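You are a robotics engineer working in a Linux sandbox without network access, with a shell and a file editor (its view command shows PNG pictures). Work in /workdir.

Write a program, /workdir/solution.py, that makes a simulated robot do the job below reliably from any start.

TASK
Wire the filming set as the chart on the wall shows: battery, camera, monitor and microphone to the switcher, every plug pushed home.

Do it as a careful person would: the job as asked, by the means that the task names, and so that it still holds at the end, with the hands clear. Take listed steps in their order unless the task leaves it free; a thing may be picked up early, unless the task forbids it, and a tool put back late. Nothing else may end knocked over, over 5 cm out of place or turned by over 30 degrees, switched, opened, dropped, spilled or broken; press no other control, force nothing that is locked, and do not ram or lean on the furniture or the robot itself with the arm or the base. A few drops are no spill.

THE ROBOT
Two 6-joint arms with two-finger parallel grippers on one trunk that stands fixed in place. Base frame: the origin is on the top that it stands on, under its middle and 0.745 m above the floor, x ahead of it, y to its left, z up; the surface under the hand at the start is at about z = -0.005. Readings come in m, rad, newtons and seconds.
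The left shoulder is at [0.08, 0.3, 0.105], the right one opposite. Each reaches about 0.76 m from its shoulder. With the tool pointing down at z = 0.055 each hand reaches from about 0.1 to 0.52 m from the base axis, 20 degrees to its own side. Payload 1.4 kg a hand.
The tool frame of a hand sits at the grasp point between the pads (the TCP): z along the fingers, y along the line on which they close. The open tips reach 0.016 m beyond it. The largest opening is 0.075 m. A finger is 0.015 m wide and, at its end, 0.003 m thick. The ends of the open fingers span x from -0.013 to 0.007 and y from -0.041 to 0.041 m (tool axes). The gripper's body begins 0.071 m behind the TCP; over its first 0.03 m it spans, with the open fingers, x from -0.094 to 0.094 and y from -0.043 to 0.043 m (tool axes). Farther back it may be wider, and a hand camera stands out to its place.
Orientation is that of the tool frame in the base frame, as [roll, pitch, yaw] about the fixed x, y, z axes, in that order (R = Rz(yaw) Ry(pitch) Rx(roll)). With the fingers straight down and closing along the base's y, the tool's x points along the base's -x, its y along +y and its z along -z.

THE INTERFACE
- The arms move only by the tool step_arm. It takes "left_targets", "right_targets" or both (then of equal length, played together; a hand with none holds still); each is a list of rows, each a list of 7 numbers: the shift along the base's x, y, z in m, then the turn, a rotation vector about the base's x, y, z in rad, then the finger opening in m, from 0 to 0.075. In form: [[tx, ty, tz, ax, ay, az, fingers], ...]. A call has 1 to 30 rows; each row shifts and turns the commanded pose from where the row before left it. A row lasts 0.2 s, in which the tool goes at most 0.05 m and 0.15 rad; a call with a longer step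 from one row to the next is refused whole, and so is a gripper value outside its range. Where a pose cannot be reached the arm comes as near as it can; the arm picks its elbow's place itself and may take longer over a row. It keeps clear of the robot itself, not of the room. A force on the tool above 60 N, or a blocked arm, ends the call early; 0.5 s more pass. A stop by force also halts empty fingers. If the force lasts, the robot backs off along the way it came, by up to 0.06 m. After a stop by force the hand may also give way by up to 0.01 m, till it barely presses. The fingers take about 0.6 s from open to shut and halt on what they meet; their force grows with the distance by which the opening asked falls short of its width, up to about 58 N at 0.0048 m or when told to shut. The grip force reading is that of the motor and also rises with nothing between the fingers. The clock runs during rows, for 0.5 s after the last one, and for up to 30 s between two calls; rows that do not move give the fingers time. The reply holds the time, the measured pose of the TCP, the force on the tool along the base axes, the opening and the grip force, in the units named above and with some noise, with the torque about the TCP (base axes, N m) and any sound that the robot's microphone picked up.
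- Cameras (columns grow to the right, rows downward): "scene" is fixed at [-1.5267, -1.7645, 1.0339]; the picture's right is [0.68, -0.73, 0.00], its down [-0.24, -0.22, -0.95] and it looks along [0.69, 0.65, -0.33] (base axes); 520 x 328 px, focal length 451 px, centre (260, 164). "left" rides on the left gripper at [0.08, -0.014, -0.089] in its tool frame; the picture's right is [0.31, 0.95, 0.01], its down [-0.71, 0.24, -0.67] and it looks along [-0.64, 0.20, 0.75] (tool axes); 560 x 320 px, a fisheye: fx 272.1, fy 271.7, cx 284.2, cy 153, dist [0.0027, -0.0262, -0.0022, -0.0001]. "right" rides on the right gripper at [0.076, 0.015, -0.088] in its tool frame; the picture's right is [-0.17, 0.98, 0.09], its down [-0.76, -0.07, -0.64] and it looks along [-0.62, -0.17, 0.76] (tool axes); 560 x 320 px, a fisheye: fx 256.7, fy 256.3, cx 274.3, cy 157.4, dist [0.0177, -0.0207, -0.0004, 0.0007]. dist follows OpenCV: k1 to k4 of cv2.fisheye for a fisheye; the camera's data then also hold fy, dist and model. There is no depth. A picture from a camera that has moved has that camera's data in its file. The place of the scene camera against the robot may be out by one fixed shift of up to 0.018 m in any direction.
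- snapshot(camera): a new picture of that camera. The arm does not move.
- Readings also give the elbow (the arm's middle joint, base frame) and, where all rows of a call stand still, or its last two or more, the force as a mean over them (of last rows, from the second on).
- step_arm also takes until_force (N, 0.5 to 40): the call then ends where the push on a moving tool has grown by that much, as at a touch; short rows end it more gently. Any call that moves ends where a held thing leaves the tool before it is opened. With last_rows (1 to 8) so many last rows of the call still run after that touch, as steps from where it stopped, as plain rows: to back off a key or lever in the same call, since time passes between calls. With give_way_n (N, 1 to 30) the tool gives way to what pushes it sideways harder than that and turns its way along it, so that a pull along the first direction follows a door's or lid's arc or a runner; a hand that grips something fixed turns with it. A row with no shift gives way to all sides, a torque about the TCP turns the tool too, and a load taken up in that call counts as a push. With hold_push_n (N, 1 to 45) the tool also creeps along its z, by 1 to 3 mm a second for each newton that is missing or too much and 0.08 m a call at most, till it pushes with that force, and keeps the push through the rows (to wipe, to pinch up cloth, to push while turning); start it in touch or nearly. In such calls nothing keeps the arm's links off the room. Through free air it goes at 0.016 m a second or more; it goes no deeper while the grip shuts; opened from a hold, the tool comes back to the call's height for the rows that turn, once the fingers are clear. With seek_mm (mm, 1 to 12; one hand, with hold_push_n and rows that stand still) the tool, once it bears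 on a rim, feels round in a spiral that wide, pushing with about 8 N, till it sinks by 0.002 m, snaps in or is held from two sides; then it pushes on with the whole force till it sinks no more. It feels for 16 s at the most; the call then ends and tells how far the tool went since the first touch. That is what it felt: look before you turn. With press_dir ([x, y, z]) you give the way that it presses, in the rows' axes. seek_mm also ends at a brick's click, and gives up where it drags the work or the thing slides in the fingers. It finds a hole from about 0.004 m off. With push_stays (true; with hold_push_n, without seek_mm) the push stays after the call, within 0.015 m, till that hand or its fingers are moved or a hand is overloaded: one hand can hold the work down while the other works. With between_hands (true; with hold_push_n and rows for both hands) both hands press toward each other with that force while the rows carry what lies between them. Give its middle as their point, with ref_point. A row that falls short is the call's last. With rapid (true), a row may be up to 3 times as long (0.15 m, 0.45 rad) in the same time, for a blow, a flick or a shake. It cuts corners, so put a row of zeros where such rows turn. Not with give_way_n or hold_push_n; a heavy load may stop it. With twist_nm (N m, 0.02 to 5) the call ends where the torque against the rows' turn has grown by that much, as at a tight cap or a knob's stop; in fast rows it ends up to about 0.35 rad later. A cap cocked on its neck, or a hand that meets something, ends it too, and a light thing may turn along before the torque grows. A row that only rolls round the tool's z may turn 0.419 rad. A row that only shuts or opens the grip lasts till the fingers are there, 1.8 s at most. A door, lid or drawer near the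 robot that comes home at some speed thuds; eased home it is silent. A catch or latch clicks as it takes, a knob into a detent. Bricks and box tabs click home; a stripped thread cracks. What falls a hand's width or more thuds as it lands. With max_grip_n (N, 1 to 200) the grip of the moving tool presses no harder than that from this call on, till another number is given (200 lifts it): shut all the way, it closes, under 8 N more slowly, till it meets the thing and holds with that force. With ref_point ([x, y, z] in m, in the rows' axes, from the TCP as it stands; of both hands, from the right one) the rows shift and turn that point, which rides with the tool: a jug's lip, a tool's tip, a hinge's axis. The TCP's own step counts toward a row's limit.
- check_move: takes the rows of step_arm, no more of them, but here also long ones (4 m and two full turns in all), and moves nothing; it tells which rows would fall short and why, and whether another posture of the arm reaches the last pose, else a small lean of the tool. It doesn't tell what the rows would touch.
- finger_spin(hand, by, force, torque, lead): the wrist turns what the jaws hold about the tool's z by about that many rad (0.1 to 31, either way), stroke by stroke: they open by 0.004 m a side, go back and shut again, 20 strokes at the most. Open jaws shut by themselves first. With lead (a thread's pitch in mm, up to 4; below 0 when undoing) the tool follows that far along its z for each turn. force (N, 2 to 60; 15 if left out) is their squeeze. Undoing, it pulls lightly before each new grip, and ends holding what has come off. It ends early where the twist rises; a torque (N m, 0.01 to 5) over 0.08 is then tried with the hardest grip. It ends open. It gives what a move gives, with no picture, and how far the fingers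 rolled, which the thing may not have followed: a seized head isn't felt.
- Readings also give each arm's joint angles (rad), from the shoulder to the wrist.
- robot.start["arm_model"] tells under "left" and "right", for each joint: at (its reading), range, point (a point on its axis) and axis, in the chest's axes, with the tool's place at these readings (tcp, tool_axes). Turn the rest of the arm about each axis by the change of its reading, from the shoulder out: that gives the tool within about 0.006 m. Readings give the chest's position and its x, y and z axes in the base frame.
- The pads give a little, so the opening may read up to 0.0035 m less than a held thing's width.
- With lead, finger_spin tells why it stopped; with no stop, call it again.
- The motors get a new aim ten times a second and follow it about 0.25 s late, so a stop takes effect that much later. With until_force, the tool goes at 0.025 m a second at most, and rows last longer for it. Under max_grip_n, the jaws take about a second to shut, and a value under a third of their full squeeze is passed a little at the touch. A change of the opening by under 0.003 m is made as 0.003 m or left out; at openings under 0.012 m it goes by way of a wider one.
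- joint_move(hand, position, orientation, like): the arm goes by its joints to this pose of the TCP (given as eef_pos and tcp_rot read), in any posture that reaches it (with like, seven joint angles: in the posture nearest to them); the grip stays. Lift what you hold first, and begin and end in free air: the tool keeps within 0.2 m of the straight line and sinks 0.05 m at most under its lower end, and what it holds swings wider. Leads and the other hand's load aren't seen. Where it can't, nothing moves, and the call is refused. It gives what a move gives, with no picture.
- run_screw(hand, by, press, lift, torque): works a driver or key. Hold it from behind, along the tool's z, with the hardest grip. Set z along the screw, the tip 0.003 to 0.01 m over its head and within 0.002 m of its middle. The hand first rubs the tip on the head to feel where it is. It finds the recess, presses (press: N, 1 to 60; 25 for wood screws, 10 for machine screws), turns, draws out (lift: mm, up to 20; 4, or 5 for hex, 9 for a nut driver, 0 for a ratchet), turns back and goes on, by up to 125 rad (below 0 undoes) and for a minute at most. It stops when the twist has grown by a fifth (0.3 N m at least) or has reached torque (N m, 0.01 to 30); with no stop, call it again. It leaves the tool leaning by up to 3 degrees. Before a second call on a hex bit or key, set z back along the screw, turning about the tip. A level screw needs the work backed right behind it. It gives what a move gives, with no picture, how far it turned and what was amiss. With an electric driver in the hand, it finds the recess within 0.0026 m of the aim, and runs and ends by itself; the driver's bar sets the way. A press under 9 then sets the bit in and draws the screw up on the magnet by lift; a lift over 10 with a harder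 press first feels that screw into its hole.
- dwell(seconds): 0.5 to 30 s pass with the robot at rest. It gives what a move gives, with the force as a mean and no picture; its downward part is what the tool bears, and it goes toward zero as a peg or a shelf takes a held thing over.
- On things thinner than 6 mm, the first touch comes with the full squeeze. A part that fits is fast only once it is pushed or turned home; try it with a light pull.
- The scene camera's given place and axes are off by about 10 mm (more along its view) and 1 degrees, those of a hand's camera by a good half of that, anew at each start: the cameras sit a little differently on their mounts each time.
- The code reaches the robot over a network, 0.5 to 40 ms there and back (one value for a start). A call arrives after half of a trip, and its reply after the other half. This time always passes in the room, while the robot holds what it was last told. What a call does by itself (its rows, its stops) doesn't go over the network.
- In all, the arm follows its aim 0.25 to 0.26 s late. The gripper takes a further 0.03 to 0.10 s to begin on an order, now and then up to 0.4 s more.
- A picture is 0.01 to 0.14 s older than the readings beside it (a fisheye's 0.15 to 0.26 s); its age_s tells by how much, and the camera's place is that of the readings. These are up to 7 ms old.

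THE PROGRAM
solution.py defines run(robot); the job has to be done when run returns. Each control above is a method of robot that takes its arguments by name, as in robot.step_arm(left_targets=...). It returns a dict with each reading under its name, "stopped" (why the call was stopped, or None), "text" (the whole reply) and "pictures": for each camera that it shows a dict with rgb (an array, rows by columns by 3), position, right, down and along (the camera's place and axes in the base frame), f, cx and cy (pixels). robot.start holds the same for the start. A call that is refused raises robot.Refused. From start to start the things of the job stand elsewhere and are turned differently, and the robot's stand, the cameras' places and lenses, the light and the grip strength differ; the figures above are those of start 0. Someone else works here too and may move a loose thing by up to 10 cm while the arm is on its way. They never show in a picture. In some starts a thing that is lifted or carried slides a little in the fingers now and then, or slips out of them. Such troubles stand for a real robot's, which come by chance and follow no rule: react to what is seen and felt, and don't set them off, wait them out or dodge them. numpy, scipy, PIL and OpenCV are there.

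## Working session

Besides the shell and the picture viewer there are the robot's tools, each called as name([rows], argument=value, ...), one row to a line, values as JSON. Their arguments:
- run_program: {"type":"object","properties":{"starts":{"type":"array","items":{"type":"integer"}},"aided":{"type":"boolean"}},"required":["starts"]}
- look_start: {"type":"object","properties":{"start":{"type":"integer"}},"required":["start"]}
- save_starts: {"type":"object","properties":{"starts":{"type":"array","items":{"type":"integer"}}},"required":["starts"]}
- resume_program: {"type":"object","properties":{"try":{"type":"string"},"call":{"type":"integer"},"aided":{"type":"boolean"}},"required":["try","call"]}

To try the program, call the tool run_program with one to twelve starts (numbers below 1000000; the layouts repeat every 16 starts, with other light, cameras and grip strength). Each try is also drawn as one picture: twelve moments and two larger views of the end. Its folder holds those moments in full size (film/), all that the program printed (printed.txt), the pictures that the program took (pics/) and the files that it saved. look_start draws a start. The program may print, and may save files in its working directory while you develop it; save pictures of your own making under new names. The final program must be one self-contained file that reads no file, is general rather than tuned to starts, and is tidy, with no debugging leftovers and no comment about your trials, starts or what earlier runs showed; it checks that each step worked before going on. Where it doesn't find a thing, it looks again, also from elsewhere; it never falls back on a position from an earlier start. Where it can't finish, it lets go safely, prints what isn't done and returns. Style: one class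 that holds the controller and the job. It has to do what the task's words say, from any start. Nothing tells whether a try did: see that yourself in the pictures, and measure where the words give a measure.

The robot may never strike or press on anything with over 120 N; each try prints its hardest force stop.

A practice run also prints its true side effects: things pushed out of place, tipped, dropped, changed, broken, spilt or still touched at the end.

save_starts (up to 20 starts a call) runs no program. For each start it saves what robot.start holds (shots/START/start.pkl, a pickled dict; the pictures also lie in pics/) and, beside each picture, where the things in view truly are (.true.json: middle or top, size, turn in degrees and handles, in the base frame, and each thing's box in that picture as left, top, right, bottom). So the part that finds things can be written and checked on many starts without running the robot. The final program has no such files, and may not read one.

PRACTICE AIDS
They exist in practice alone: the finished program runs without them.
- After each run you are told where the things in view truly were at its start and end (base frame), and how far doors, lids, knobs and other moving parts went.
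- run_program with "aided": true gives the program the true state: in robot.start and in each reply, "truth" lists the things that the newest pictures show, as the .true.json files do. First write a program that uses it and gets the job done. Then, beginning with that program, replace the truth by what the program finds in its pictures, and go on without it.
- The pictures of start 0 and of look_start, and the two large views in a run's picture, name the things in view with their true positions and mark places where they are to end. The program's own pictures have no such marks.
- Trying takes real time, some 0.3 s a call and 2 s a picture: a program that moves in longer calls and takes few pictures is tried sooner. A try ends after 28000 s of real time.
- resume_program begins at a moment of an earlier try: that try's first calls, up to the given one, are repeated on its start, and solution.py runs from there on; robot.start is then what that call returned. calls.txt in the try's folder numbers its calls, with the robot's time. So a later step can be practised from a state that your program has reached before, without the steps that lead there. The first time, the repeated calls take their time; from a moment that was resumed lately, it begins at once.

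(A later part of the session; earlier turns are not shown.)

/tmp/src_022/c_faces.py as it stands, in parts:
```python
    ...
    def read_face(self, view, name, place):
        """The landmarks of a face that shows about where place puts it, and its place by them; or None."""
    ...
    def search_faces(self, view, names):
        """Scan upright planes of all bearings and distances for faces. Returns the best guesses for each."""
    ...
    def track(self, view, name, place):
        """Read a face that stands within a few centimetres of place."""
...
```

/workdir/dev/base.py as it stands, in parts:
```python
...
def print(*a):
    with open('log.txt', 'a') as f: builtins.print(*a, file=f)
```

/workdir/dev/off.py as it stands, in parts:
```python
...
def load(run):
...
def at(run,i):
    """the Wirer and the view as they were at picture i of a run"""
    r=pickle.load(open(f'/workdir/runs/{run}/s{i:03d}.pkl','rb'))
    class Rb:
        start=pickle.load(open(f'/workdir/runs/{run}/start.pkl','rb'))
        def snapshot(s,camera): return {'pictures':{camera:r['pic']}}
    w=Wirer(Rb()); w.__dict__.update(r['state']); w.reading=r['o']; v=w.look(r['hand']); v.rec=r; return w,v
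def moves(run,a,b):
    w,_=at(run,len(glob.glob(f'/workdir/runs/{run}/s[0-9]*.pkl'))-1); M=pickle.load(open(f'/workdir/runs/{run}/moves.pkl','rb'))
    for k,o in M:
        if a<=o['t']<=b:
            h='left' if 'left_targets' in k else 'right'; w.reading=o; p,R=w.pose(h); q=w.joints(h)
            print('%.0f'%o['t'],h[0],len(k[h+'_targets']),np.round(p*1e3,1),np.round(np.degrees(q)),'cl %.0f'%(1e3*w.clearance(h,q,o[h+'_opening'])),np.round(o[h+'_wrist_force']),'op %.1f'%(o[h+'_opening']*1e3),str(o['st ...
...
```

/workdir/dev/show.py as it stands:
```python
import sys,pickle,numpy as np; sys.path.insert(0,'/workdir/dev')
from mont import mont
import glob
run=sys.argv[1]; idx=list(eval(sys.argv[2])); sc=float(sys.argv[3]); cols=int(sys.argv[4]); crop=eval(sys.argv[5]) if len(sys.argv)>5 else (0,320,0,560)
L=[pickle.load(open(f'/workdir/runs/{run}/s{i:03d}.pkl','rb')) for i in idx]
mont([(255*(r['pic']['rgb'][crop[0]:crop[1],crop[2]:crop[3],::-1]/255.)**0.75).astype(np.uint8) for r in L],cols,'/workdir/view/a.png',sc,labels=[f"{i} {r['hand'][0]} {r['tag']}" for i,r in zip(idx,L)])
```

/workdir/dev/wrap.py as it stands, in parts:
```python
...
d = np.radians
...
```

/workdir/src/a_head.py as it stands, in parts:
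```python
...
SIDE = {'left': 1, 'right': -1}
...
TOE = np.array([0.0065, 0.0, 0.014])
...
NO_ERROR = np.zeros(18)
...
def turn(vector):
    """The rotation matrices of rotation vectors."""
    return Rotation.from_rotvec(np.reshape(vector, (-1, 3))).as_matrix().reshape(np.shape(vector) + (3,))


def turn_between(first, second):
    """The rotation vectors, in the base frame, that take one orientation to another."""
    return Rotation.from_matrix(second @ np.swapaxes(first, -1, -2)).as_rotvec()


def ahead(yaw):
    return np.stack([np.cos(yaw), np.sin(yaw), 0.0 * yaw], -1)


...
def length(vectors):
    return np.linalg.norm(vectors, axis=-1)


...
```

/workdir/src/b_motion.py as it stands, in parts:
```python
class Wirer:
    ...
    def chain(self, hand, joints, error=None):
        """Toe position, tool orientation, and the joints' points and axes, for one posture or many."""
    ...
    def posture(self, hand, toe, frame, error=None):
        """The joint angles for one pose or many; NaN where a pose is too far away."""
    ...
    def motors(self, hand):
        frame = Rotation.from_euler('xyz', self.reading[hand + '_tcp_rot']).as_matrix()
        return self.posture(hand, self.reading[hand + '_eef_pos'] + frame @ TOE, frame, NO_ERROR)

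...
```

```bash
cd /workdir && sed -n '20,75p' runs/032_start29/log.txt | cut -c1-210
```

```text
  ==> SEATED
 search #43 w[245 -233]<-105>1.04 w[350 204]<79>1.03 r[236 177]<90>1.02 r[184 -265]<-95>1.00 y[141 28]<112>1.04 y[254 -392]<-70>1.01
DO call 185 #43 t355 right white [350 204] <79> way <0 43>  ('battery', '12 V') cost 6.9
  take False  None
  ==> -
 search #48 w[245 -233]<-103>1.05 w[352 206]<82>1.01 r[239 181]<93>1.01 r[183 -266]<-96>1.00 y[251 -393]<-77>1.01 y[143 44]<111>1.01
DO call 196 #48 t385 right white [351 167] <86> way <0 32> cord4 lay [247 204]<115> cost 10.4
  take True [0.8 0.9 -2.2] shut[2.8] <0 32>[23]
  ==> -
      ~ camera [502 159 -9] [449 158 3]
 search #53 w[237 246]<112>1.05 w[313 -200]<-86>1.02 r[223 180]<99>1.04 r[182 -270]<-97>1.00 y[251 -393]<-77>1.01 y[143 44]<112>1.01
DO call 220 #53 t444 right yellow [251 -393] <-77> way <0 37>  ('microphone', 'SOUND') cost 10.4
  take True [-1.1 -1.1 -0.1] shut[12.9] <0 37>[32]
    ! 263 None stopped in row 6 (right hand): the arm was blocked; the commanded pose is now the measured ['push', 'push', 'press', 'press']
    #54 q0.73 sight1[0.3 -0.6 -0.3] #55 q0.74[1.4 -0.5 2.1]<0 2> push [-8.2 -0.0 0.3]<0 -1>  28[42.5 0.5 -0.1][22.2 0.2 0.3]<0 -1>F[-2 -1 2]
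      ~ microphone [394 -427 -10] [376 -421 -10]
    after  sight1[-36.7 0.0 -0.1] [29.7 -0.0 0.5] true [22.2 0.2 0.3]<0 -1>
      ~ microphone [376 -421 -10] [359 -418 -10]
    after  sight1[-2.1 0.2 1.3] [24.8 -0.2 0.2] true [20.3 -0.1 1.3]<0 -1>
    ! 290 None stopped in row 6 (right hand): the arm was blocked; the commanded pose is now the measured ['push', 'push', 'press', 'press']
    push [20.3 -0.1 1.3]<0 -1>  28[53.2 2.5 0.3][21.2 0.1 1.7]<0 -2>F[-1 -1 -2]
  ==> STUCK
      ~ microphone [359 -418 -10] [408 -426 -10]
    NO TRAVEL #59 right [312 -405 72] [215 -271 144] <28 -28 117 93 -29 94> at [312 -405 72] look_at
    NO TRAVEL #60 right [189 -421 143] [171 -517 144] <-76 -1 97 95 27 -114> at [189 -421 143] look_at
    NO TRAVEL #60 right [189 -421 143] [236 -153 144] <52 -3 100 100 -24 125> at [189 -421 143] look_at
    NO TRAVEL #65 left [337 410 143] [355 507 144] <42 21 73 90 -28 98> at [337 410 143] look_at
    NO TRAVEL #70 right [312 -406 70] [215 -271 144] <28 -28 117 93 -29 94> at [312 -406 70] look_at
    NO TRAVEL #71 right [189 -417 143] [171 -517 144] <-76 -1 97 95 27 -114> at [189 -417 143] look_at
    NO TRAVEL #71 right [189 -417 143] [236 -153 144] <52 -3 100 100 -24 125> at [189 -417 143] look_at
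    NO TRAVEL #76 left [335 409 146] [355 507 144] <42 21 73 90 -28 98> at [335 409 146] look_at
    NO TRAVEL #81 right [310 -407 70] [215 -271 144] <28 -28 117 93 -29 94> at [310 -407 70] look_at
    NO TRAVEL #82 right [189 -418 144] [171 -517 144] <-76 -1 97 95 27 -114> at [189 -418 144] look_at
    NO TRAVEL #82 right [189 -418 144] [236 -153 144] <52 -3 100 100 -24 125> at [189 -418 144] look_at
    NO TRAVEL #87 left [338 410 147] [355 507 144] <42 21 73 90 -28 98> at [338 410 147] look_at
  PRESS_HOME #92 ('microphone', 'SOUND') False 
    NO TRAVEL #92 right [311 -405 74] [215 -271 144] <28 -28 117 93 -29 94> at [311 -405 74] look_at
    NO TRAVEL #93 right [188 -420 142] [171 -517 144] <-76 -1 97 95 27 -114> at [188 -420 142] look_at
    NO TRAVEL #93 right [188 -420 142] [236 -153 144] <52 -3 100 100 -24 125> at [188 -420 142] look_at
    NO TRAVEL #98 left [336 409 144] [355 507 144] <42 21 73 90 -28 98> at [336 409 144] look_at
 search #103 y[200 -81]<65>1.01
DO call 390 #103 t733 left yellow [200 -81] <65> way <-180 3>  lay [170 -80]<134> cost 18.3
  take True [-0.5 1.3 5.4] shut[12.6] <-180 3>[32] CL1.00
  ==> -
 search #105 y[178 -57]<88>1.03
DO call 406 #105 t757 right yellow [178 -57] <88> way <0 37>  ('switcher', 'MIC') cost 1.3
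  take True [-1.4 -0.1 1.5] shut[12.9] <0 37>[32]
    ! 439 snap None ['push', 'push', 'press', 'press']
    #106 q0.65 sight1[0.1 0.1 -0.2] #107 q0.64[1.5 -0.4 2.5]<0 3> push [-4.6 -0.9 -0.6]<0 -1> SNAP 24[36.2 -2.7 1.5][30.9 -0.7 1.1]<0 0>F[-16 0 1]
  ==> SEATED
 search #109 w[312 -200]<-78>1.00 w[237 244]<114>0.95 r[245 -258]<-119>1.01 r[226 191]<105>0.94
DO call 444 #109 t820 right white [237 244] <114> way <0 43>  ('battery', '12 V') cost 8.8
  take True [-1.4 0.5 0.4] shut[12.9] <0 43>[32]
    ! 490 snap None ['push', 'push', 'press', 'press']
    ROLL #110 q0.59 sight1[0.2 0.5 -1.5] #111 q0.58[-3.1 -0.3 2.8]<0 2> push [-6.2 -0.2 -1.2]<0 0> SNAP 28[49.0 -5.7 1.3][7.1 -0.3 3.9]<5 -2>F[-36 -7 7]
  ==> SEATED
```

View /workdir/view/a.png

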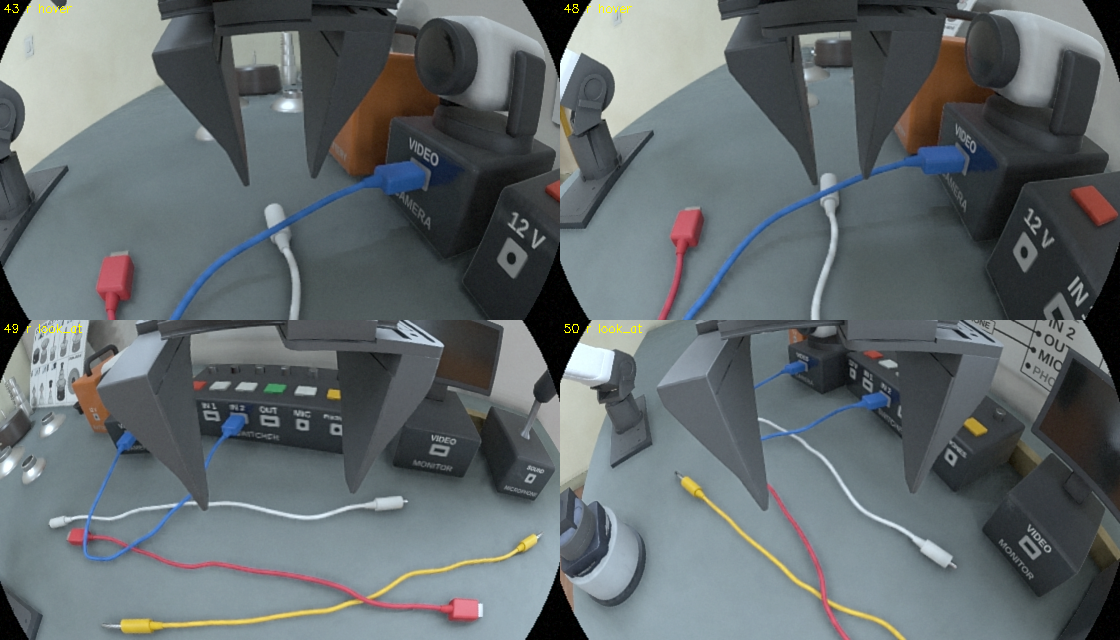

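```bash
cd /workdir/dev && cat ../src/c_faces.py | sed -n '/def read_face/,$p' | head -150; python show.py 032_start29 "[58,59,60,69,70,109]" 0.75 3
```

```text
    def read_face(self, view, name, place):
        """The landmarks of a face that shows about where place puts it, and its place by them; or None."""
        eye = first = self.eye(view)
        to_face = place[:3] - eye[0]
        if (length(to_face) > 0.48 or to_face @ ahead(place[3]) < 0.4 * length(to_face)
                or to_face @ eye[1][:, 2] < 0.4 * length(to_face)):
            return None

        def moved(change):
            spin = turn(change[:3])
            return place[:3] - spin @ to_face + change[3:], spin @ first[1]

        def misses(change):
            return self.project(view, moved(change), self.on_face(place, *marks[:, :2].T)) - marks[:, 2:4]

        change = np.zeros(6)
        for reach in (5, 4, 2.5, 2):
            marks = self.match_marks(view, eye, name, place, reach)
            if len(marks) < 3:
                return None
            change = fit(lambda c: misses(c).ravel() / 0.3, change, 0, np.r_[0.04, 0.04, 0.2, [0.02] * 3], (20, 6, 2, 2))
            eye = moved(change)
        marks = marks[length(misses(change)) < 1.2]
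        if len(marks) < 4 or np.ptp(marks[:, 1]) < 10:
            return None
        return marks, place - np.r_[change[3:], change[2]]

    @staticmethod
    def detail(image):
        """The fine detail of an image, with strong contrasts evened out."""
        image = cv2.GaussianBlur(image, (0, 0), 0.7) - cv2.GaussianBlur(image, (0, 0), 4)
        return image / np.sqrt(cv2.GaussianBlur(image ** 2, (0, 0), 8) + 25)

    def search_faces(self, view, names):
        """Scan upright planes of all bearings and distances for faces. Returns the best guesses for each."""
        eye, models, guesses = self.eye(view), {}, {name: [] for name in names}
        for name in names:
            sheet, mid = cv2.GaussianBlur(self.drawings[name].sheet, (0, 0), 2), 2 * self.drawings[name].middle
            models[name] = self.detail(cv2.resize(sheet[1:199, mid - 99:mid + 99], (66, 66), interpolation=cv2.INTER_AREA))[18:55, 9:57]
        for yaw in np.radians(np.arange(-105, 106, 15)):
            for distance in 0.11 * 1.09 ** np.arange(16):
                half = min(1900 * distance, 1000 * np.sqrt(0.47 ** 2 - distance ** 2))
                plane = np.r_[(eye[0] + distance * ahead(yaw))[:2], self.table + SOCKET_HEIGHT, yaw]
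                xs, ys = np.arange(-half, half, 1.5), np.arange(-62, 73, 1.5)
                xs = xs[np.all(np.abs(self.project(view, eye, self.on_face(plane, xs, 0)) - view.centre) < [280, 190], 1)]
                if len(xs) < 50:
                    continue
                image = self.detail(self.sample(view.grey, self.project(view, eye, self.on_face(plane, *np.meshgrid(xs, ys)))))
                energy = np.sqrt(cv2.matchTemplate(image ** 2 + 0.02, np.ones((37, 48), np.float32), cv2.TM_CCORR))
                for name, model in models.items():
                    scores = cv2.matchTemplate(image, model / np.linalg.norm(model), cv2.TM_CCORR) / energy
                    _, score, _, (i, j) = cv2.minMaxLoc(scores)
                    guesses[name].append([score, *self.on_face(plane, xs[i] + 35.25, ys[j] + 21.75), yaw])
        return {name: [np.array(guess[1:]) for guess in sorted(rows, reverse=True)[:4] if guess[0] > 0.45]
                for name, rows in guesses.items()}

    def discover(self, views, names):
        """Search views for these pieces of gear; a face goes to the piece whose drawing fits it best."""
        sightings = []
        for view in views:
            for name, guesses in self.search_faces(view, names).items():
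                for marks, place in filter(None, (self.read_face(view, name, guess) for guess in guesses)):
                    sightings.append((marks[:, 4].sum() / len(self.drawings[name].marks), name, place))
        found = []
        for quality, name, place in sorted(sightings, key=lambda sighting: -sighting[0]):
            others = self.blocks(other for other in self.gear if other in found or other not in names)
            taken = others and self.distances(place[:3] + 0.05 * ahead(place[3]), np.array(others)).min() < 0.015
            if name not in found and not taken and quality > (0.55 if name == 'switcher' else 0.7):
                self.gear[name] = place
                found.append(name)
        return found

    def find_toes(self, hand, views):
        """The pixels of the open fingers' toes: where the fingertips' edges show in all these views."""
        views = [view for view in views if view.hand == hand]
        slopes = np.array([np.gradient(np.log(view.rgb.mean(2) + 10))[::-1] for view in views])
        toes = []
        for side in (1, -1):
            corners = self.project(views[0], self.eye_on_hand(hand), (FINGERTIP + [0, WIDE / 2, 0]) * [1, side, 1])
            left, top = corners[0].astype(int) - 60
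            score = np.zeros((120, 120), np.float32)
            for a, b in corners[[[0, 1], [1, 2], [0, 3], [3, 4]]] - corners[0]:
                across = np.array([b[1] - a[1], a[0] - b[0]]) / length(b - a)
                edge = np.mean(np.tensordot(across, slopes, (0, 1)) ** 2 / (np.sum(slopes ** 2, 1) + 0.05 ** 2) ** 0.7, 0)
                for point in np.linspace(a, b, int(length(b - a)) + 2):
                    score += cv2.getRectSubPix(edge.astype(np.float32), (120, 120), point + [left + 59.5, top + 59.5])
            best = cv2.minMaxLoc(cv2.resize(score, None, fx=4, fy=4, interpolation=cv2.INTER_CUBIC))[3]
            toes.append((np.array(best) - 1.5) / 4 + [left, top])
        return np.array(toes)

    def calibrate(self, views):
        """Fit the arms' and cameras' errors, the gear's places and the scale to all landmarks in these views."""
        for view in views:
            for name, place in self.gear.items():
                if name not in view.marks and (reading := self.track(view, name, place)):
                    view.marks[name] = reading[0]
        views, names = [view for view in views if view.marks], list(self.gear)
        places = np.ravel([self.gear[name][[0, 1, 3]] for name in names])

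        def unpack(x):
            return (dict(zip(SIDE, x[:36].reshape(2, 18))),
                    {name: np.r_[a, b, x[36], yaw] for name, (a, b, yaw) in zip(names, x[38:].reshape(-1, 3))})

        def misses(x):
            (errors, gear), rows = unpack(x), []
            for view in views:
                eye = self.eye(view, errors[view.hand])
                for name, marks in view.marks.items():
                    rows.append(self.project(view, eye, self.on_face(gear[name], *marks[:, :2].T, x[37])) - marks[:, 2:4])
            for view, toes in self.toes:
                tips = np.array([[0, WIDE / 2, 0], [0, -WIDE / 2, 0]])
                rows.append(self.project(view, self.eye_on_hand(view.hand, errors[view.hand]), tips) - toes)
            return np.concatenate(rows).ravel() / 0.7

        x = fit(misses, np.r_[*self.error.values(), self.table + SOCKET_HEIGHT * self.scale, self.scale, places],
                np.r_[USUAL_ERROR, USUAL_ERROR, 0.036, 1, places],
                np.r_[ERROR_SPREAD, ERROR_SPREAD, 0.01, 0.05, [0.1, 0.1, 1] * len(names)], (100, 20, 5, 2, 1.5, 1.5))
        self.error, self.gear = unpack(x)
        self.table, self.scale = x[36] - SOCKET_HEIGHT * x[37], x[37]

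    def track(self, view, name, place):
        """Read a face that stands within a few centimetres of place."""
        eye, drawing = self.eye(view), self.drawings[name]
        xs, ys = np.arange(-drawing.middle - 29.5, drawing.middle + 30), np.arange(-69.5, 70)
        image = self.detail(self.sample(view.grey, self.project(view, eye, self.on_face(place, *np.meshgrid(xs, ys)))))
        model = self.detail(cv2.resize(drawing.sheet, None, fx=0.5, fy=0.5, interpolation=cv2.INTER_AREA))
        i, j = cv2.minMaxLoc(cv2.matchTemplate(image, cv2.GaussianBlur(model, (0, 0), 1)[26:-16, 22:-22], cv2.TM_CCORR))[3]
        reading = self.read_face(view, name, np.r_[self.on_face(place, i - 52, j - 46), place[3]])
        return reading if reading and len(reading[0]) > 0.35 * len(drawing.marks) else None
```

View /workdir/view/a.png

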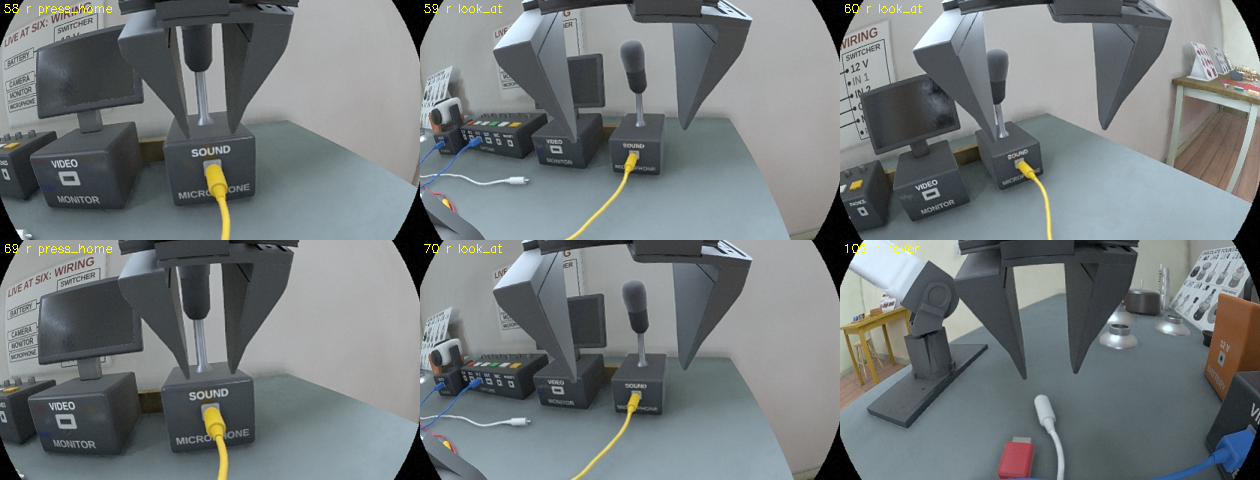

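```bash
cd /workdir/dev && sed -n '1,/def read_face/p' ../src/c_faces.py; OMP_NUM_THREADS=1 python - <<'E'
from off import *
for i in (58,59,60,69):
    w,v=at('032_start29',i); n='microphone'; g=w.gear[n]; t=next(t for t in v.rec['truth'] if t['name']==n); a=d(t['yaw']+90); T=np.r_[(np.array(t['centre'])-ahead(a)*t['size'][1]/2)[:2],g[2],a]
    r=w.track(v,n,g); r2=w.read_face(v,n,T); print(i,g*[1e3,1e3,1e3,57.3],T*[1e3,1e3,1e3,57.3],r and len(r[0]),r2 and (len(r2[0]),r2[0][:,4].sum(),r2[1]*1e3),len(w.drawings[n].marks),w.search_faces(v,[n]), (w.table+.041*w.scale)*1e3)
E
grep -h -A1 "blocked" ../runs/0[23]*/log.txt | grep push | grep -v blocked | sed 's/.*push//' | cut -c1-120; grep -c blocked ../runs/03*/log.txt | grep -v :0
```

```text
    # ---------------------------------------------------------------- cameras

    @staticmethod
    def camera_axes(picture):
        return Rotation.from_matrix(np.stack([picture['right'], picture['down'], picture['along']], 1)).as_matrix()

    def mount(self, hand):
        """Where a camera is said to sit on its hand."""
        picture, (toe, frame) = self.robot.start['pictures'][hand], self.pose(hand)
        return (picture['position'] - toe) @ frame, frame.T @ self.camera_axes(picture)

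    def look(self, hand):
        picture = self.listen(self.robot.snapshot(camera=hand))['pictures'][hand]
        offset, axes = self.mounts[hand]
        frame = self.camera_axes(picture) @ axes.T
        rgb = cv2.GaussianBlur(np.asarray(picture['rgb'], np.float32), (0, 0), 0.5)
        return Record(hand=hand, rgb=rgb, grey=rgb.min(2), opening=self.reading[hand + '_opening'],
                      motors=self.posture(hand, picture['position'] - frame @ offset, frame, NO_ERROR),
                      focal=np.array([picture['f'], picture['fy']]), centre=np.array([picture['cx'], picture['cy']]),
                      bend=np.r_[picture['dist'][::-1], 1], marks={}, paints={},
                      other_arm=self.balls(OTHER[hand], self.joints(OTHER[hand]), self.grip[OTHER[hand]]))

    def eye(self, view, error=None):
        """The true place and axes of the camera that took a view."""
        error = self.error[view.hand] if error is None else error
        toe, frame, _, _ = self.chain(view.hand, view.motors + self.offsets(view.hand, view.motors, error), error)
        offset, axes = self.eye_on_hand(view.hand, error)
        return toe + frame @ offset, frame @ axes

    def eye_on_hand(self, hand, error=None):
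        error = self.error[hand] if error is None else error
        return self.mounts[hand][0] + error[9:12], turn(error[6:9]) @ self.mounts[hand][1]

    @staticmethod
    def project(view, eye, points):
        local = (points - eye[0]) @ eye[1]
        aside = np.hypot(local[..., 0], local[..., 1]) + 1e-12
        angle = np.arctan2(aside, local[..., 2])
        return view.centre + view.focal * local[..., :2] * (angle * np.polyval(view.bend, angle ** 2) / aside)[..., None]

    @staticmethod
    def rays(view, eye, pixels):
        flat = (pixels - view.centre) / view.focal
        angle = radius = length(flat) + 1e-12
        for _ in range(8):
            angle = np.minimum(radius / np.polyval(view.bend, angle ** 2), 1.6)
        return np.concatenate([flat * (np.sin(angle) / radius)[..., None], np.cos(angle)[..., None]], -1) @ eye[1].T

    @staticmethod
    def sample(image, pixels):
        rows = pixels.astype(np.float32).reshape(len(pixels), -1, 2)
        return cv2.remap(image, rows, None, cv2.INTER_CUBIC).reshape(pixels.shape[:-1] + image.shape[2:])

    # ---------------------------------------------------------------- finding the gear by its printed faces

    @staticmethod
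    def draw_text(sheet, text, x, y, size, ink):
        """Write text centred on (x, y), all in mm. Returns where each letter begins and ends."""
        x -= size * sum(LETTER_WIDTH[letter] for letter in text) / 2
        stroke, spans = 0.135 * size, []
        for letter in text:
            width = LETTER_WIDTH[letter] * size
            if letter != ' ':
                rows, columns = np.nonzero(cv2.putText(np.zeros((200, 200), np.uint8), letter, (20, 170), 0, 5, 255))
                inner = width - stroke - size * (0.02 if letter in 'AVWYT' else 0.11)
                xs = x + width / 2 + (columns - (columns.min() + columns.max()) / 2) / max(np.ptp(columns), 1) * inner
                ys = y + (rows - (rows.min() + rows.max()) / 2) / np.ptp(rows) * (0.7 * size - stroke)
                for dot in zip(xs * DOTS, ys * DOTS):
                    cv2.circle(sheet, (int(dot[0]), int(dot[1])), int(stroke * DOTS / 2), ink, -1)
                spans.append((x, x + width))
            x += width
        return np.array(spans)

    def draw_face(self, name):
        """A drawing of a face, centred on its row of sockets, and its landmarks: x, y, half width, half height."""
        gear, middle = GEAR[name], GEAR[name].width // 2 + 20
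        sheet, marks = np.zeros((100 * DOTS, 2 * middle * DOTS), np.float32), []
        x, y = np.meshgrid((np.arange(sheet.shape[1]) + 0.5) / DOTS - middle, (np.arange(100 * DOTS) + 0.5) / DOTS - 50)
        texts = [(name.upper(), 0, 24.5, gear.name_size, 0.55)]
        for across, kind, label, size in gear.sockets:
            half = 12 if kind == 'video' else 8
            hole = ((np.abs(x - across) < 7.3) & (np.abs(y) < 2.8) if kind == 'video'
                    else np.hypot(x - across, y) < (3 if kind == 'power' else 3.5))
            sheet[(np.abs(x - across) < half) & (np.abs(y) < 8) & ~hole] = 0.8
            marks.append((across, 0, half + 2.5, 10.5))
            texts.append((label, across, -15.8, size, 1.0))
        for text, across, down, size, ink in texts:
            spans = self.draw_text(sheet, text, middle + across, 50 + down, size, ink) - middle
            marks += [((part[0, 0] + part[-1, 1]) / 2, down, (part[-1, 1] - part[0, 0]) / 2 + 0.5, 0.35 * size + 2)
                      for part in np.array_split(spans, len(spans) // 2)]
        return Record(sheet=cv2.resize(sheet, None, fx=2 / DOTS, fy=2 / DOTS, interpolation=cv2.INTER_AREA),
                      marks=np.array(marks), middle=middle)

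    def on_face(self, place, x, y, scale=None):
        """Base points of a face's points, x to the right and y down (mm)."""
        x, y = np.asarray(x)[..., None], np.asarray(y)[..., None]
        return place[:3] + (scale or self.scale) / 1000 * (x * ahead(place[3] - np.pi / 2) - y * UP)

    def match_marks(self, view, eye, name, place, reach):
        """Find a face's landmarks within reach (mm) of where they should be: x, y, column, row, score."""
        drawing, found, slack = self.drawings[name], [], int(2 * reach)
        x, y = np.meshgrid(np.arange(0.25 - drawing.middle, drawing.middle, 0.5), np.arange(-49.75, 50, 0.5))
        pixels = self.project(view, eye, self.on_face(place, x, y))
        image, mid = self.sample(view.grey, pixels), 2 * drawing.middle
        blur = np.minimum(6, 1 / length(pixels[[100, 101], [mid + 1, mid]] - pixels[100, mid]))
        model = cv2.GaussianBlur(drawing.sheet, (0, 0), sigmaX=blur[0], sigmaY=blur[1])
        for across, down, half_x, half_y in drawing.marks:
            x0, x1 = int(mid + 2 * (across - half_x)), int(mid + 2 * (across + half_x)) + 1
            y0, y1 = int(100 + 2 * (down - half_y)), int(100 + 2 * (down + half_y)) + 1
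            score = cv2.matchTemplate(image[y0 - slack:y1 + slack, x0 - slack:x1 + slack], model[y0:y1, x0:x1],
                                      cv2.TM_CCOEFF_NORMED)
            _, best, _, (i, j) = cv2.minMaxLoc(score)
            if best > 0.75 and 0 < min(i, j) and max(i, j) < 2 * slack:
                di, dj = ((b - a) / (2 * (2 * best - a - b) + 1e-9)
                          for a, b in (score[j, [i - 1, i + 1]], score[[j - 1, j + 1], i]))
                point = self.on_face(place, across + (i + di - slack) / 2, down + (j + dj - slack) / 2)
                found.append([across, down, *self.project(view, eye, point), best])
        return np.reshape(found, (-1, 5))

    def read_face(self, view, name, place):
58 [ 372.19 -415.41   36.3    -9.85] [ 344.48 -414.8    36.3   -10.  ] None (5, np.float64(4.74751889705658), array([ 344.15, -412.04,   34.9 , -175.41])) 8 {'microphone': [array([ 0.36, -0.27,  0.04,  0.  ]), array([ 0.37, -0.27,  0.03,  0.  ]), array([ 0.35, -0.41,  0.03, -0.26]), array([ 0.34, -0.41,  0.04, -0.26])]} 33.70870689631804
59 [ 372.19 -415.41   36.3    -9.85] [ 344.48 -414.8    36.3   -10.  ] 5 (5, np.float64(4.680295944213867), array([ 341.71, -411.35,   39.44, -172.92])) 8 {'microphone': [array([ 0.39, -0.14,  0.04, -0.26]), array([ 0.34, -0.41,  0.04, -0.26]), array([ 0.41, -0.13,  0.03,  0.  ]), array([ 0.38, -0.26,  0.03,  0.  ])]} 33.70870689631804
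60 [ 372.19 -415.41   36.3    -9.85] [ 344.48 -414.8    36.3   -10.  ] 6 (6, np.float64(5.5631143450737), array([ 341.59, -410.28,   37.88, -200.04])) 8 {'microphone': [array([ 0.42, -0.13,  0.02, -0.26]), array([ 0.39, -0.14,  0.04, -0.26]), array([ 0.42, -0.13,  0.02,  0.  ]), array([ 0.39, -0.14,  0.04,  0.  ])]} 33.70870689631804
69 [ 372.19 -415.41   36.3    -9.85] [ 344.48 -414.8    36.3   -10.  ] None (5, np.float64(4.722789883613586), array([ 344.15, -411.06,   34.64, -174.54])) 8 {'microphone': [array([ 0.35, -0.41,  0.03, -0.26]), array([ 0.37, -0.27,  0.03,  0.  ]), array([ 0.35, -0.27,  0.04,  0.  ]), array([ 0.55, -0.18, -0.  , -0.26])]} 33.70870689631804
 [-3.0 0.9 0.7]<1 1>  28[-2.8 -1.0 -3.5][-5.1 1.8 -5.1]<1 -3>F[1 0 0]
 [-57.0 18.8 21.6]<134 27>  32[14.0 -1.0 -3.9][-46.3 7.5 16.3]<141 21>F[-1 -0 -0]
 [-22.1 2.0 8.8]<3 8>  32[14.6 5.2 -6.1][-5.6 4.1 2.9]<3 6>F[0 -0 0]
 [-15.0 3.9 10.2]<6 9>  32[8.8 5.6 -5.9][-5.5 6.5 2.9]<4 6>F[0 0 0]
 [-2.2 -0.3 -2.1]<-1 -1>  24[2.5 4.9 6.3][-1.1 1.1 2.6]<-1 -4>F[-2 1 0]
 [-0.3 1.6 2.2]<3 5>  28[-5.7 10.7 -6.0][-5.7 8.6 -4.3]<0 4>F[-0 -0 -0]
 [-0.5 2.7 1.9]<2 2>  28[-10.4 10.6 -4.3][-10.3 9.9 -5.9]<3 -2>F[0 -1 2]
 [0.1 2.8 -3.3]<1 -3>  28[-8.9 7.3 -1.0][-6.4 8.1 -8.1]<0 -7>F[0 -0 1]
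 [0.2 3.7 -0.5]<1 -1>  28[-11.0 7.3 -1.5][-8.2 9.9 -6.1]<-1 -7>F[-0 0 -1]
 [-0.2 0.8 -1.9]<1 -2>  28[-7.4 7.4 -2.0][-4.6 5.5 -5.2]<-1 -5>F[1 0 -0]
 [8.5 0.6 1.3]<0 1>  28[-1.7 -1.3 1.3][8.4 -0.4 0.4]<0 -1>F[-3 2 7]
 [7.9 -0.2 1.0]<0 0>  36[39.6 7.6 0.4][7.2 -0.1 0.7]<2 -3>F[-4 -1 6]
 [-5.4 -1.7 -2.8]<0 0>  36[-1.5 9.1 -5.4][-5.8 7.4 -11.0]<0 -5>F[-1 1 -0]
 [-3.7 3.2 -0.7]<-1 -1> SNAP 28[39.5 0.0 -0.4][27.5 0.5 1.5]<0 1>F[-2 1 5]
 [-3.3 0.4 -0.3]<1 0>  28[10.7 4.7 0.0][-5.5 1.7 -1.1]<0 -4>F[1 -1 0]
 [-4.1 -1.2 3.2]<0 1>  28[-7.0 4.2 -2.5][-6.5 1.1 -3.1]<-1 -4>F[1 -0 0]
 [-5.9 1.6 1.4]<1 -1>  40[-1.5 -7.1 -2.0][-3.1 -5.4 -4.3]<2 -7>F[0 -1 -0]
 [-8.7 -3.5 16.5]<5 -2>  40[8.3 -8.4 22.4][-5.5 -5.3 22.5]<15 -2>F[1 -0 0]
 [-2.6 -0.4 0.9]<0 0>  28[44.0 -5.7 0.7][6.8 -0.5 1.0]<-3 -2>F[-2 -0 3]
 [-5.5 -2.9 -0.3]<1 -3>  32[-6.2 8.4 1.2][-8.8 4.6 -2.9]<0 -9>F[-0 -0 1]
 [-3.5 -1.4 1.1]<0 -2>  28[-5.7 7.5 0.7][-6.6 3.8 -0.6]<-2 -6>F[0 -0 -1]
 [-3.8 3.7 -0.3]<-1 1>  28[32.6 0.4 -4.5][-8.0 -0.0 2.8]<0 13>F[0 -1 -0]
 [-8.2 -0.0 0.3]<0 -1>  28[42.5 0.5 -0.1][22.2 0.2 0.3]<0 -1>F[-2 -1 2]
 [20.3 -0.1 1.3]<0 -1>  28[53.2 2.5 0.3][21.2 0.1 1.7]<0 -2>F[-1 -1 -2]
 [-2.3 0.7 -0.8]<0 -2>  28[-3.4 -1.5 -1.4][-6.3 2.3 -4.2]<2 -5>F[1 0 0]
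../runs/030_start21/log.txt:1
../runs/030_start22/log.txt:2
../runs/030_start25/log.txt:2
../runs/030_start28/log.txt:1
../runs/032_start18/log.txt:2
../runs/032_start20/log.txt:1
../runs/032_start29/log.txt:2
../runs/032_start30/log.txt:1
```

```bash
cd /workdir/dev && cat > t37.py <<'E'
from off import *
import os
w,_=at('030_start25',24); out=[]
for run in sorted(glob.glob('/workdir/runs/0[23]*')):
    if not os.path.exists(run+'/moves.pkl') or not run.split('/')[-1][:3] in('022','027','030','032'): continue
    st=pickle.load(open(run+'/start.pkl','rb')); P=lambda o,h:(np.array(o[h+'_eef_pos']),Rotation.from_euler('xyz',o[h+'_tcp_rot']).as_matrix()); cmd={h:P(st,h) for h in SIDE}; prev=st
    for k,o in pickle.load(open(run+'/moves.pkl','rb')):
        h='left' if 'left_targets' in k else 'right'; p,R=cmd[h]; seq=[]
        for r in k[h+'_targets']: p=p+r[:3]; R=turn(np.array(r[3:6]))@R; seq.append((p,R))
        cmd[h]=P(o,h) if o['stopped'] else (p,R); bl='blocked' in str(o['stopped'])
        if r[6]==0 and (bl or not o['stopped'] and len(seq)>15 and length(P(o,h)[0]-P(prev,h)[0])<.02 and length(o[h+'_wrist_force'])>8):
            n=int(o['stopped'].split('row ')[1].split()[0]) if bl else len(seq); m=P(o,h); w.reading=o
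            lag=np.array([length(p-m[0]) for p,R in seq[:n]]); ang=np.array([length(turn_between(R,m[1])) for p,R in seq[:n]])
            dq=np.array([w.posture(h,p+R@TOE,R,NO_ERROR)-w.motors(h) for p,R in seq[:n]])
            out.append((bl,n,lag.max(),ang.max(),*np.nanmax(np.abs(dq),0),np.sort(lag)[-4:][0],np.sort(ang)[-4:][0])); 
            if bl: txt=o['stopped']
        prev=o
out=np.array(out); pickle.dump(out,open('blk.pkl','wb')); print(txt)
np.set_printoptions(precision=3)
print(out[out[:,0]==1][:,1:]); ok=out[out[:,0]==0]; print(len(ok)); print(ok[np.argsort(-ok[:,2])[:12],1:]); print(ok[np.argsort(-ok[:,3])[:4],1:])
E
OMP_NUM_THREADS=1 python t37.py; grep -ho "SNAP [0-9]*" ../runs/03[02]*/log.txt | sort | uniq -c | sort -k3 -n | tr '\n' ';'
```

```text
stopped in row 6 (right hand): the arm was blocked; the commanded pose is now the measured one
[[ 6.     0.122  0.503  0.016  0.015  0.045  0.469  0.128  0.017  0.119  0.481]
 [ 8.     0.126  0.573  0.035  0.025  0.043  0.514  0.281  0.009  0.122  0.557]
 [ 7.     0.124  0.543  0.023  0.017  0.037  0.472  0.222  0.007  0.12   0.525]
 [ 6.     0.115  0.482  0.03   0.03   0.047  0.394  0.185  0.009  0.101  0.438]
 [ 5.     0.118  0.497  0.018  0.025  0.06   0.449  0.167  0.073  0.111  0.464]
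 [ 5.     0.124  0.53   0.025  0.018  0.05   0.474  0.179  0.022  0.112  0.492]
 [ 6.     0.113  0.478  0.03   0.016  0.043  0.405  0.206  0.005  0.109  0.455]
 [ 6.     0.109  0.476  0.025  0.027  0.041  0.386  0.212  0.025  0.107  0.451]
 [ 6.     0.112  0.494  0.024  0.033  0.03   0.41   0.218  0.02   0.109  0.47 ]
 [ 5.     0.112  0.469  0.031  0.022  0.051  0.387  0.187  0.014  0.099  0.425]
 [ 6.     0.114  0.49   0.019  0.021  0.032  0.477  0.167  0.018  0.111  0.468]
 [ 7.     0.125  0.586  0.043  0.015  0.034  0.451  0.33   0.035  0.121  0.57 ]
 [ 8.     0.126  0.604  0.031  0.022  0.027  0.484  0.362  0.002  0.121  0.591]
 [ 6.     0.124  0.495  0.009  0.015  0.049  0.478  0.012  0.015  0.113  0.461]
 [ 6.     0.119  0.515  0.02   0.015  0.037  0.473  0.173  0.02   0.116  0.492]
 [ 6.     0.109  0.46   0.022  0.023  0.041  0.406  0.148  0.016  0.106  0.438]
 [ 9.     0.121  0.646  0.043  0.013  0.028  0.393  0.511  0.028  0.116  0.621]
 [ 8.     1.875  1.961  0.577    nan    nan    nan  0.94   2.419  1.853  1.927]
 [ 6.     0.117  0.462  0.017  0.024  0.05   0.446  0.093  0.022  0.113  0.44 ]
 [ 6.     0.14   0.627  0.036  0.013  0.039  0.505  0.339  0.023  0.126  0.578]
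 [15.     0.108  0.495  0.037  0.034  0.077  0.359  0.277  0.096  0.106  0.478]
 [ 6.     0.124  0.496  0.01   0.012  0.046  0.483  0.056  0.019  0.121  0.473]
 [ 6.     0.12   0.49   0.013  0.021  0.04   0.459  0.103  0.015  0.109  0.457]
 [ 6.     0.113  0.448  0.015  0.027  0.057  0.388  0.073  0.016  0.102  0.415]]
124
[[18.     1.884  2.029  0.616    nan    nan    nan  1.     2.55   1.88   2.015]
 [20.     1.883  2.012  0.607    nan    nan    nan  0.994  2.513  1.879  2.002]
 [22.     1.881  2.014  0.614    nan    nan    nan  1.     2.518  1.877  1.996]
 [23.     1.88   2.016  0.602    nan    nan    nan  0.989  2.507  1.875  1.993]
 [21.     0.125  0.487  0.093  0.022  0.083  0.182  0.406  0.039  0.124  0.47 ]
 [20.     0.113  0.514  0.038  0.032  0.049  0.424  0.288  0.054  0.111  0.496]
 [22.     0.108  0.499  0.047  0.016  0.045  0.404  0.274  0.065  0.104  0.486]
 [19.     0.107  0.425  0.08   0.026  0.075  0.171  0.356  0.036  0.106  0.408]
 [20.     0.107  0.485  0.059  0.037  0.088  0.321  0.357  0.061  0.104  0.471]
 [20.     0.107  0.488  0.058  0.034  0.082  0.321  0.362  0.058  0.104  0.474]
 [20.     0.107  0.476  0.059  0.036  0.089  0.322  0.35   0.069  0.104  0.463]
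 [20.     0.106  0.438  0.022  0.027  0.06   0.41   0.134  0.047  0.103  0.423]]
[[18.     1.884  2.029  0.616    nan    nan    nan  1.     2.55   1.88   2.015]
 [23.     1.88   2.016  0.602    nan    nan    nan  0.989  2.507  1.875  1.993]
 [22.     1.881  2.014  0.614    nan    nan    nan  1.     2.518  1.877  1.996]
 [20.     1.883  2.012  0.607    nan    nan    nan  0.994  2.513  1.879  2.002]]
      2 SNAP 6;      6 SNAP 8;     16 SNAP 10;     11 SNAP 12;     22 SNAP 14;     11 SNAP 16;     18 SNAP 18;     10 SNAP 20;     26 SNAP 24;      4 SNAP 28;      1 SNAP 32;      1 SNAP 36;/workdir/dev/t37.py:15: RuntimeWarning: All-NaN slice encountered
  out.append((bl,n,lag.max(),ang.max(),*np.nanmax(np.abs(dq),0),np.sort(lag)[-4:][0],np.sort(ang)[-4:][0]));
```

```bash
cd /workdir && awk '/^\(.microphone|^\(.switcher., .MIC/{p=1;print;next} /^\(/{p=0} p' runs/032_start29/push.txt | awk '!/^  [2468]\[/' | cut -c1-90
```

```text
('microphone', 'SOUND')
  264
  [-3.9 -0.7 -0.4] true[-8.2 -0.0 0.3]<0 -1>
  10[19.3 1.4 2.0][12.0 0.5 0.7]<0 -2>F[-8 0 -2]
  12[21.7 2.1 2.1][12.0 0.5 0.7]<0 -2>F[-7 -0 -4]
  12[25.3 1.8 2.1][12.0 0.5 0.7]<0 -2>F[-8 0 -5]
  12[29.3 1.5 1.9][12.0 0.5 0.7]<0 -2>F[-9 -0 -4]
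  12[32.8 1.2 2.1][13.2 -0.3 0.7]<0 -2>F[-7 -0 -4]
  12[36.8 1.4 2.3][13.0 0.6 0.7]<0 -2>F[-8 1 -6]
  12[39.0 1.2 1.6][14.2 -0.2 0.7]<0 -2>F[-11 -1 -2]
  12[39.1 1.2 1.5][14.2 -0.2 0.7]<0 -2>F[-11 1 -3]
  14[41.7 1.4 1.8][16.3 -0.8 0.7]<0 -2>F[-10 -1 -4]
  14[42.8 1.3 1.5][17.3 -0.6 -0.3]<0 -2>F[-13 1 1]
  16[43.8 1.4 2.0][18.3 -0.5 -0.3]<0 -2>F[-13 1 0]
  18[44.3 1.6 2.1][18.3 -0.5 -0.3]<0 -2>F[-17 0 -2]
  20[45.2 1.8 2.1][18.3 -0.5 0.3]<0 -1>F[-15 0 0]
  24[46.5 1.8 2.1][20.3 -0.1 1.0]<0 0>F[-13 1 -4]
  28[42.5 0.5 -0.1][22.2 0.2 0.3]<0 -1>F[-2 -1 2]
  0[42.7 0.6 -0.2][22.2 0.2 0.3]<0 -1>F[-1 -1 2]
('microphone', 'SOUND')
  291
  [0.0 0.0 0.0] true[20.3 -0.1 1.3]<0 -1>
  10[2.8 2.3 2.6][20.3 0.5 2.7]<1 -2>F[-5 0 -5]
  12[4.0 2.6 3.3][20.4 -0.4 2.7]<1 -2>F[-8 -1 -5]
  14[7.7 2.1 3.7][19.4 -0.6 3.7]<1 -2>F[-5 -1 -6]
  14[12.8 1.7 3.4][19.4 0.2 3.7]<0 -2>F[-7 1 -7]
  14[18.5 1.5 4.4][19.3 1.2 4.7]<0 -2>F[-8 -0 -6]
  14[24.1 1.4 4.0][19.3 1.2 3.7]<0 -2>F[-8 1 -6]
  14[30.3 1.0 3.9][20.4 0.3 3.7]<0 -2>F[-7 -0 -5]
  14[35.6 0.9 4.6][19.4 0.2 4.7]<0 -2>F[-8 0 -6]
  14[41.1 1.0 4.7][19.3 1.2 4.7]<0 -2>F[-7 -0 -5]
  14[47.3 1.0 4.4][19.3 1.2 4.0]<0 -3>F[-7 -0 -6]
  14[53.4 1.0 4.9][18.4 0.0 4.0]<0 -3>F[-8 1 -5]
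  14[58.0 2.0 4.7][19.3 1.2 4.0]<0 -3>F[-11 1 -5]
  14[58.0 2.6 3.3][20.2 -0.1 3.0]<0 -3>F[-11 1 -4]
  16[58.4 2.7 3.5][20.2 -0.1 3.0]<0 -3>F[-14 0 -3]
  18[58.8 2.9 3.6][20.2 -0.1 3.0]<0 -3>F[-14 -0 -3]
  20[59.4 2.8 4.1][20.2 -0.1 3.0]<0 -3>F[-16 1 -6]
  24[60.1 3.3 3.5][20.3 -0.1 2.7]<0 -2>F[-13 -1 -6]
  28[53.2 2.5 0.3][21.2 0.1 1.7]<0 -2>F[-1 -1 -2]
  0[53.3 2.6 -0.1][22.2 0.2 1.7]<0 -2>F[0 -2 -5]
('switcher', 'MIC')
  440
  [-4.1 0.0 -0.2] true[-4.6 -0.9 -0.6]<0 -1>
  10[21.3 -0.7 1.7][18.6 -0.5 0.4]<-1 -1>F[-7 0 -2]
  10[22.2 -1.5 1.5][18.7 -0.9 -0.2]<0 -2>F[-11 -0 2]
  12[22.8 -1.6 1.9][19.7 -0.7 -0.2]<0 -2>F[-11 -1 2]
  14[23.9 -2.3 1.9][19.7 -0.7 -0.2]<0 -2>F[-18 0 4]
  16[24.7 -2.8 1.8][19.7 -0.7 0.4]<0 -1>F[-17 1 5]
  18[25.1 -2.7 1.7][19.7 -0.7 0.4]<0 -1>F[-18 0 4]
  20[26.8 -3.1 1.9][21.7 -0.3 0.4]<0 -1>F[-19 -1 3]
  24[33.3 -1.9 1.7][27.8 -0.3 1.1]<0 0>F[-13 -0 -3]
  24[36.2 -2.7 1.5][30.9 -0.7 1.1]<0 0>F[-16 0 1]
  0[31.7 -0.3 0.3][30.9 -0.7 1.1]<0 0>F[-0 -1 -2]
('microphone', 'SOUND')
  825
  [0.0 0.0 0.0] true[23.4 -0.6 -0.0]<0 0>
  10[2.3 2.0 0.9][23.4 -0.6 0.6]<0 1>F[-12 1 5]
  12[5.1 1.9 1.2][22.2 0.2 0.6]<0 1>F[-9 1 -0]
  12[5.5 2.4 0.9][23.2 0.4 0.6]<0 1>F[-18 -1 9]
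  14[6.0 2.6 1.2][23.2 0.4 0.6]<0 1>F[-15 -0 6]
  16[6.6 2.6 1.7][23.2 0.4 -0.0]<0 0>F[-17 1 4]
  18[7.6 2.7 1.9][23.2 0.4 0.6]<0 1>F[-18 1 4]
  20[8.5 2.6 2.5][23.4 -0.6 -0.0]<0 0>F[-18 1 3]
  24[14.5 2.3 3.1][30.5 -0.3 1.0]<0 0>F[-15 1 -1]
  0[10.7 0.7 0.7][30.5 -0.3 1.0]<0 0>F[-2 -0 -1]
```

```bash
cd /workdir/dev && cat > t38.py <<'E'
from off import *
import os
w,_=at('030_start25',24); ALL=[]
for run in sorted(glob.glob('/workdir/runs/03[02]*')):
    if not os.path.exists(run+'/moves.pkl'): continue
    st=pickle.load(open(run+'/start.pkl','rb')); P=lambda o,h:(np.array(o[h+'_eef_pos']),Rotation.from_euler('xyz',o[h+'_tcp_rot']).as_matrix()); cmd={h:P(st,h) for h in SIDE}; out={h:[] for h in SIDE}
    for k,o in pickle.load(open(run+'/moves.pkl','rb')):
        h='left' if 'left_targets' in k else 'right'; p,R=cmd[h]
        for r in k[h+'_targets']: p=p+r[:3]; R=turn(np.array(r[3:6]))@R
        cmd[h]=P(o,h) if o['stopped'] else (p,R); w.reading=o; q=w.motors(h); dq=w.posture(h,p+R@TOE,R,NO_ERROR)-q
        if r[6]==0 and .1<abs(dq[3])<.6:
            _,_,pts,ax=w.chain(h,q,NO_ERROR); tau=-np.sum((np.cross(P(o,h)[0]-pts,o[h+'_wrist_force'])+o[h+'_torque'])*ax,-1); out[h].append(np.r_[dq,tau])
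    s=run[-7:]
    for h in SIDE:
        a=np.array(out[h]); ALL.append(a); s+='  '+str(np.round(np.sum(a[:,:6]*a[:,6:],0)/np.sum(a[:,:6]**2,0),1))
    print(s)
a=np.vstack(ALL)
for j in range(6):
    c=np.polyfit(a[:,j],a[:,6+j],1); print(j,c,'res',np.std(a[:,6+j]-np.polyval(c,a[:,j])).round(2),'range',a[:,6+j].min().round(1),a[:,6+j].max().round(1))
for lo in np.arange(.1,.4,.05):
    m=(np.abs(a[:,3])>lo)&(np.abs(a[:,3])<lo+.05)
    if m.any(): print('%.2f'%lo,m.sum(),(a[m,9]/a[m,3]).mean().round(1),end='; ')
E
OMP_NUM_THREADS=1 python t38.py
```

```text
start19  [252.3  67.  274.4  12.5  12.4  -3. ]  [279.2 200.5 408.6  14.   12.7   2.9]
start21  [284.8   0.6  72.9  12.6  13.1   2.9]  [281.9 -93.7 -31.2  10.9  12.7   1. ]
start22  [268.2 185.6 108.   12.1  12.1   2.8]  [ 361.9 -167.   211.3   12.9   13.     0.9]
start25  [333.2 294.2 275.4  12.6  12.5   6. ]  [7.8 1.3 0.8 6.4 9.7 0.3]
start28  [334.7  28.  229.9  12.4  12.    1.8]  [385.1  92.  112.9  12.5  11.9   9.2]
start16  [140.9 238.8 189.2  13.1  11.5   1.2]  [260.3  98.2 170.3  13.2  12.5  -3.7]
start17  [283.4 414.4 320.4  15.1  12.7  -5.4]  [285.5  96.  -49.7  12.6  12.1  -5.6]
start18  [283.7 220.4 140.2  12.3  10.8   2.1]  [320.8  30.  121.2  12.6  12.1   3.5]
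start20  [207.  218.  250.9  11.9  11.7   4.3]  [232.2  64.6 247.   12.7  12.4   3.5]
start23  [ 316.3 -190.3   57.5   12.7   12.3   -8.5]  [298.4 103.   21.9  13.   12.5  10.2]
start24  [109.9 163.  308.5  13.5  11.3  -4.4]  [249.6 133.3 228.8  12.9  13.4   7.1]
start25  [313.6 453.8 268.   12.4  13.3  -1.6]  [261.5 102.7 307.6  12.7  12.1  11.6]
start26  [186.  124.  461.8  14.3  12.4  -1.1]  [242.5  57.  229.1  13.3  12.7   5.9]
start27  [201.6 133.9 130.6  12.8  13.2  -1.4]  [212.8 152.1 423.3  12.9  13.3  -6.6]
start29  [289.8 270.3 -23.1  12.5  12.5   1.2]  [336.1  84.4 149.1  11.9  12.2   2.5]
start31  [251.5 195.2 377.1  12.7  12.    2.2]  [296.8 148.1 327.5  12.9  13.1   0.6]
0 [102.97  -0.04] res 2.5 range -22.6 6.7
1 [49.18 -0.32] res 1.64 range -9.8 5.5
2 [17.63 -3.06] res 1.37 range -8.3 1.8
3 [ 9.14 -0.62] res 0.59 range -4.5 0.2
4 [11.98  0.02] res 0.26 range -3.5 2.6
5 [ 3.06 -0.  ] res 0.06 range -0.6 0.3
0.10 388 13.5; 0.15 267 13.0; 0.20 173 12.6; 0.25 103 12.4; 0.30 30 9.6; 0.35 4 -0.1; 0.40 1 -0.0; 
```

```bash
cd /workdir && for r in runs/022_* runs/027_* runs/03[02]_*; do echo -n "${r#runs/} "; awk '/^DO call/{c=substr($7,1,1)} /SNAP/{match($0,/SNAP [0-9]+/); printf "%s%s ",c,substr($0,RSTART+5,RLENGTH-5)} END{print ""}' $r/log.txt; done | awk 'NF>2' | paste - - | column -t -s$'\t' | cut -c1-120
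```

```text
bash: column: command not found
```

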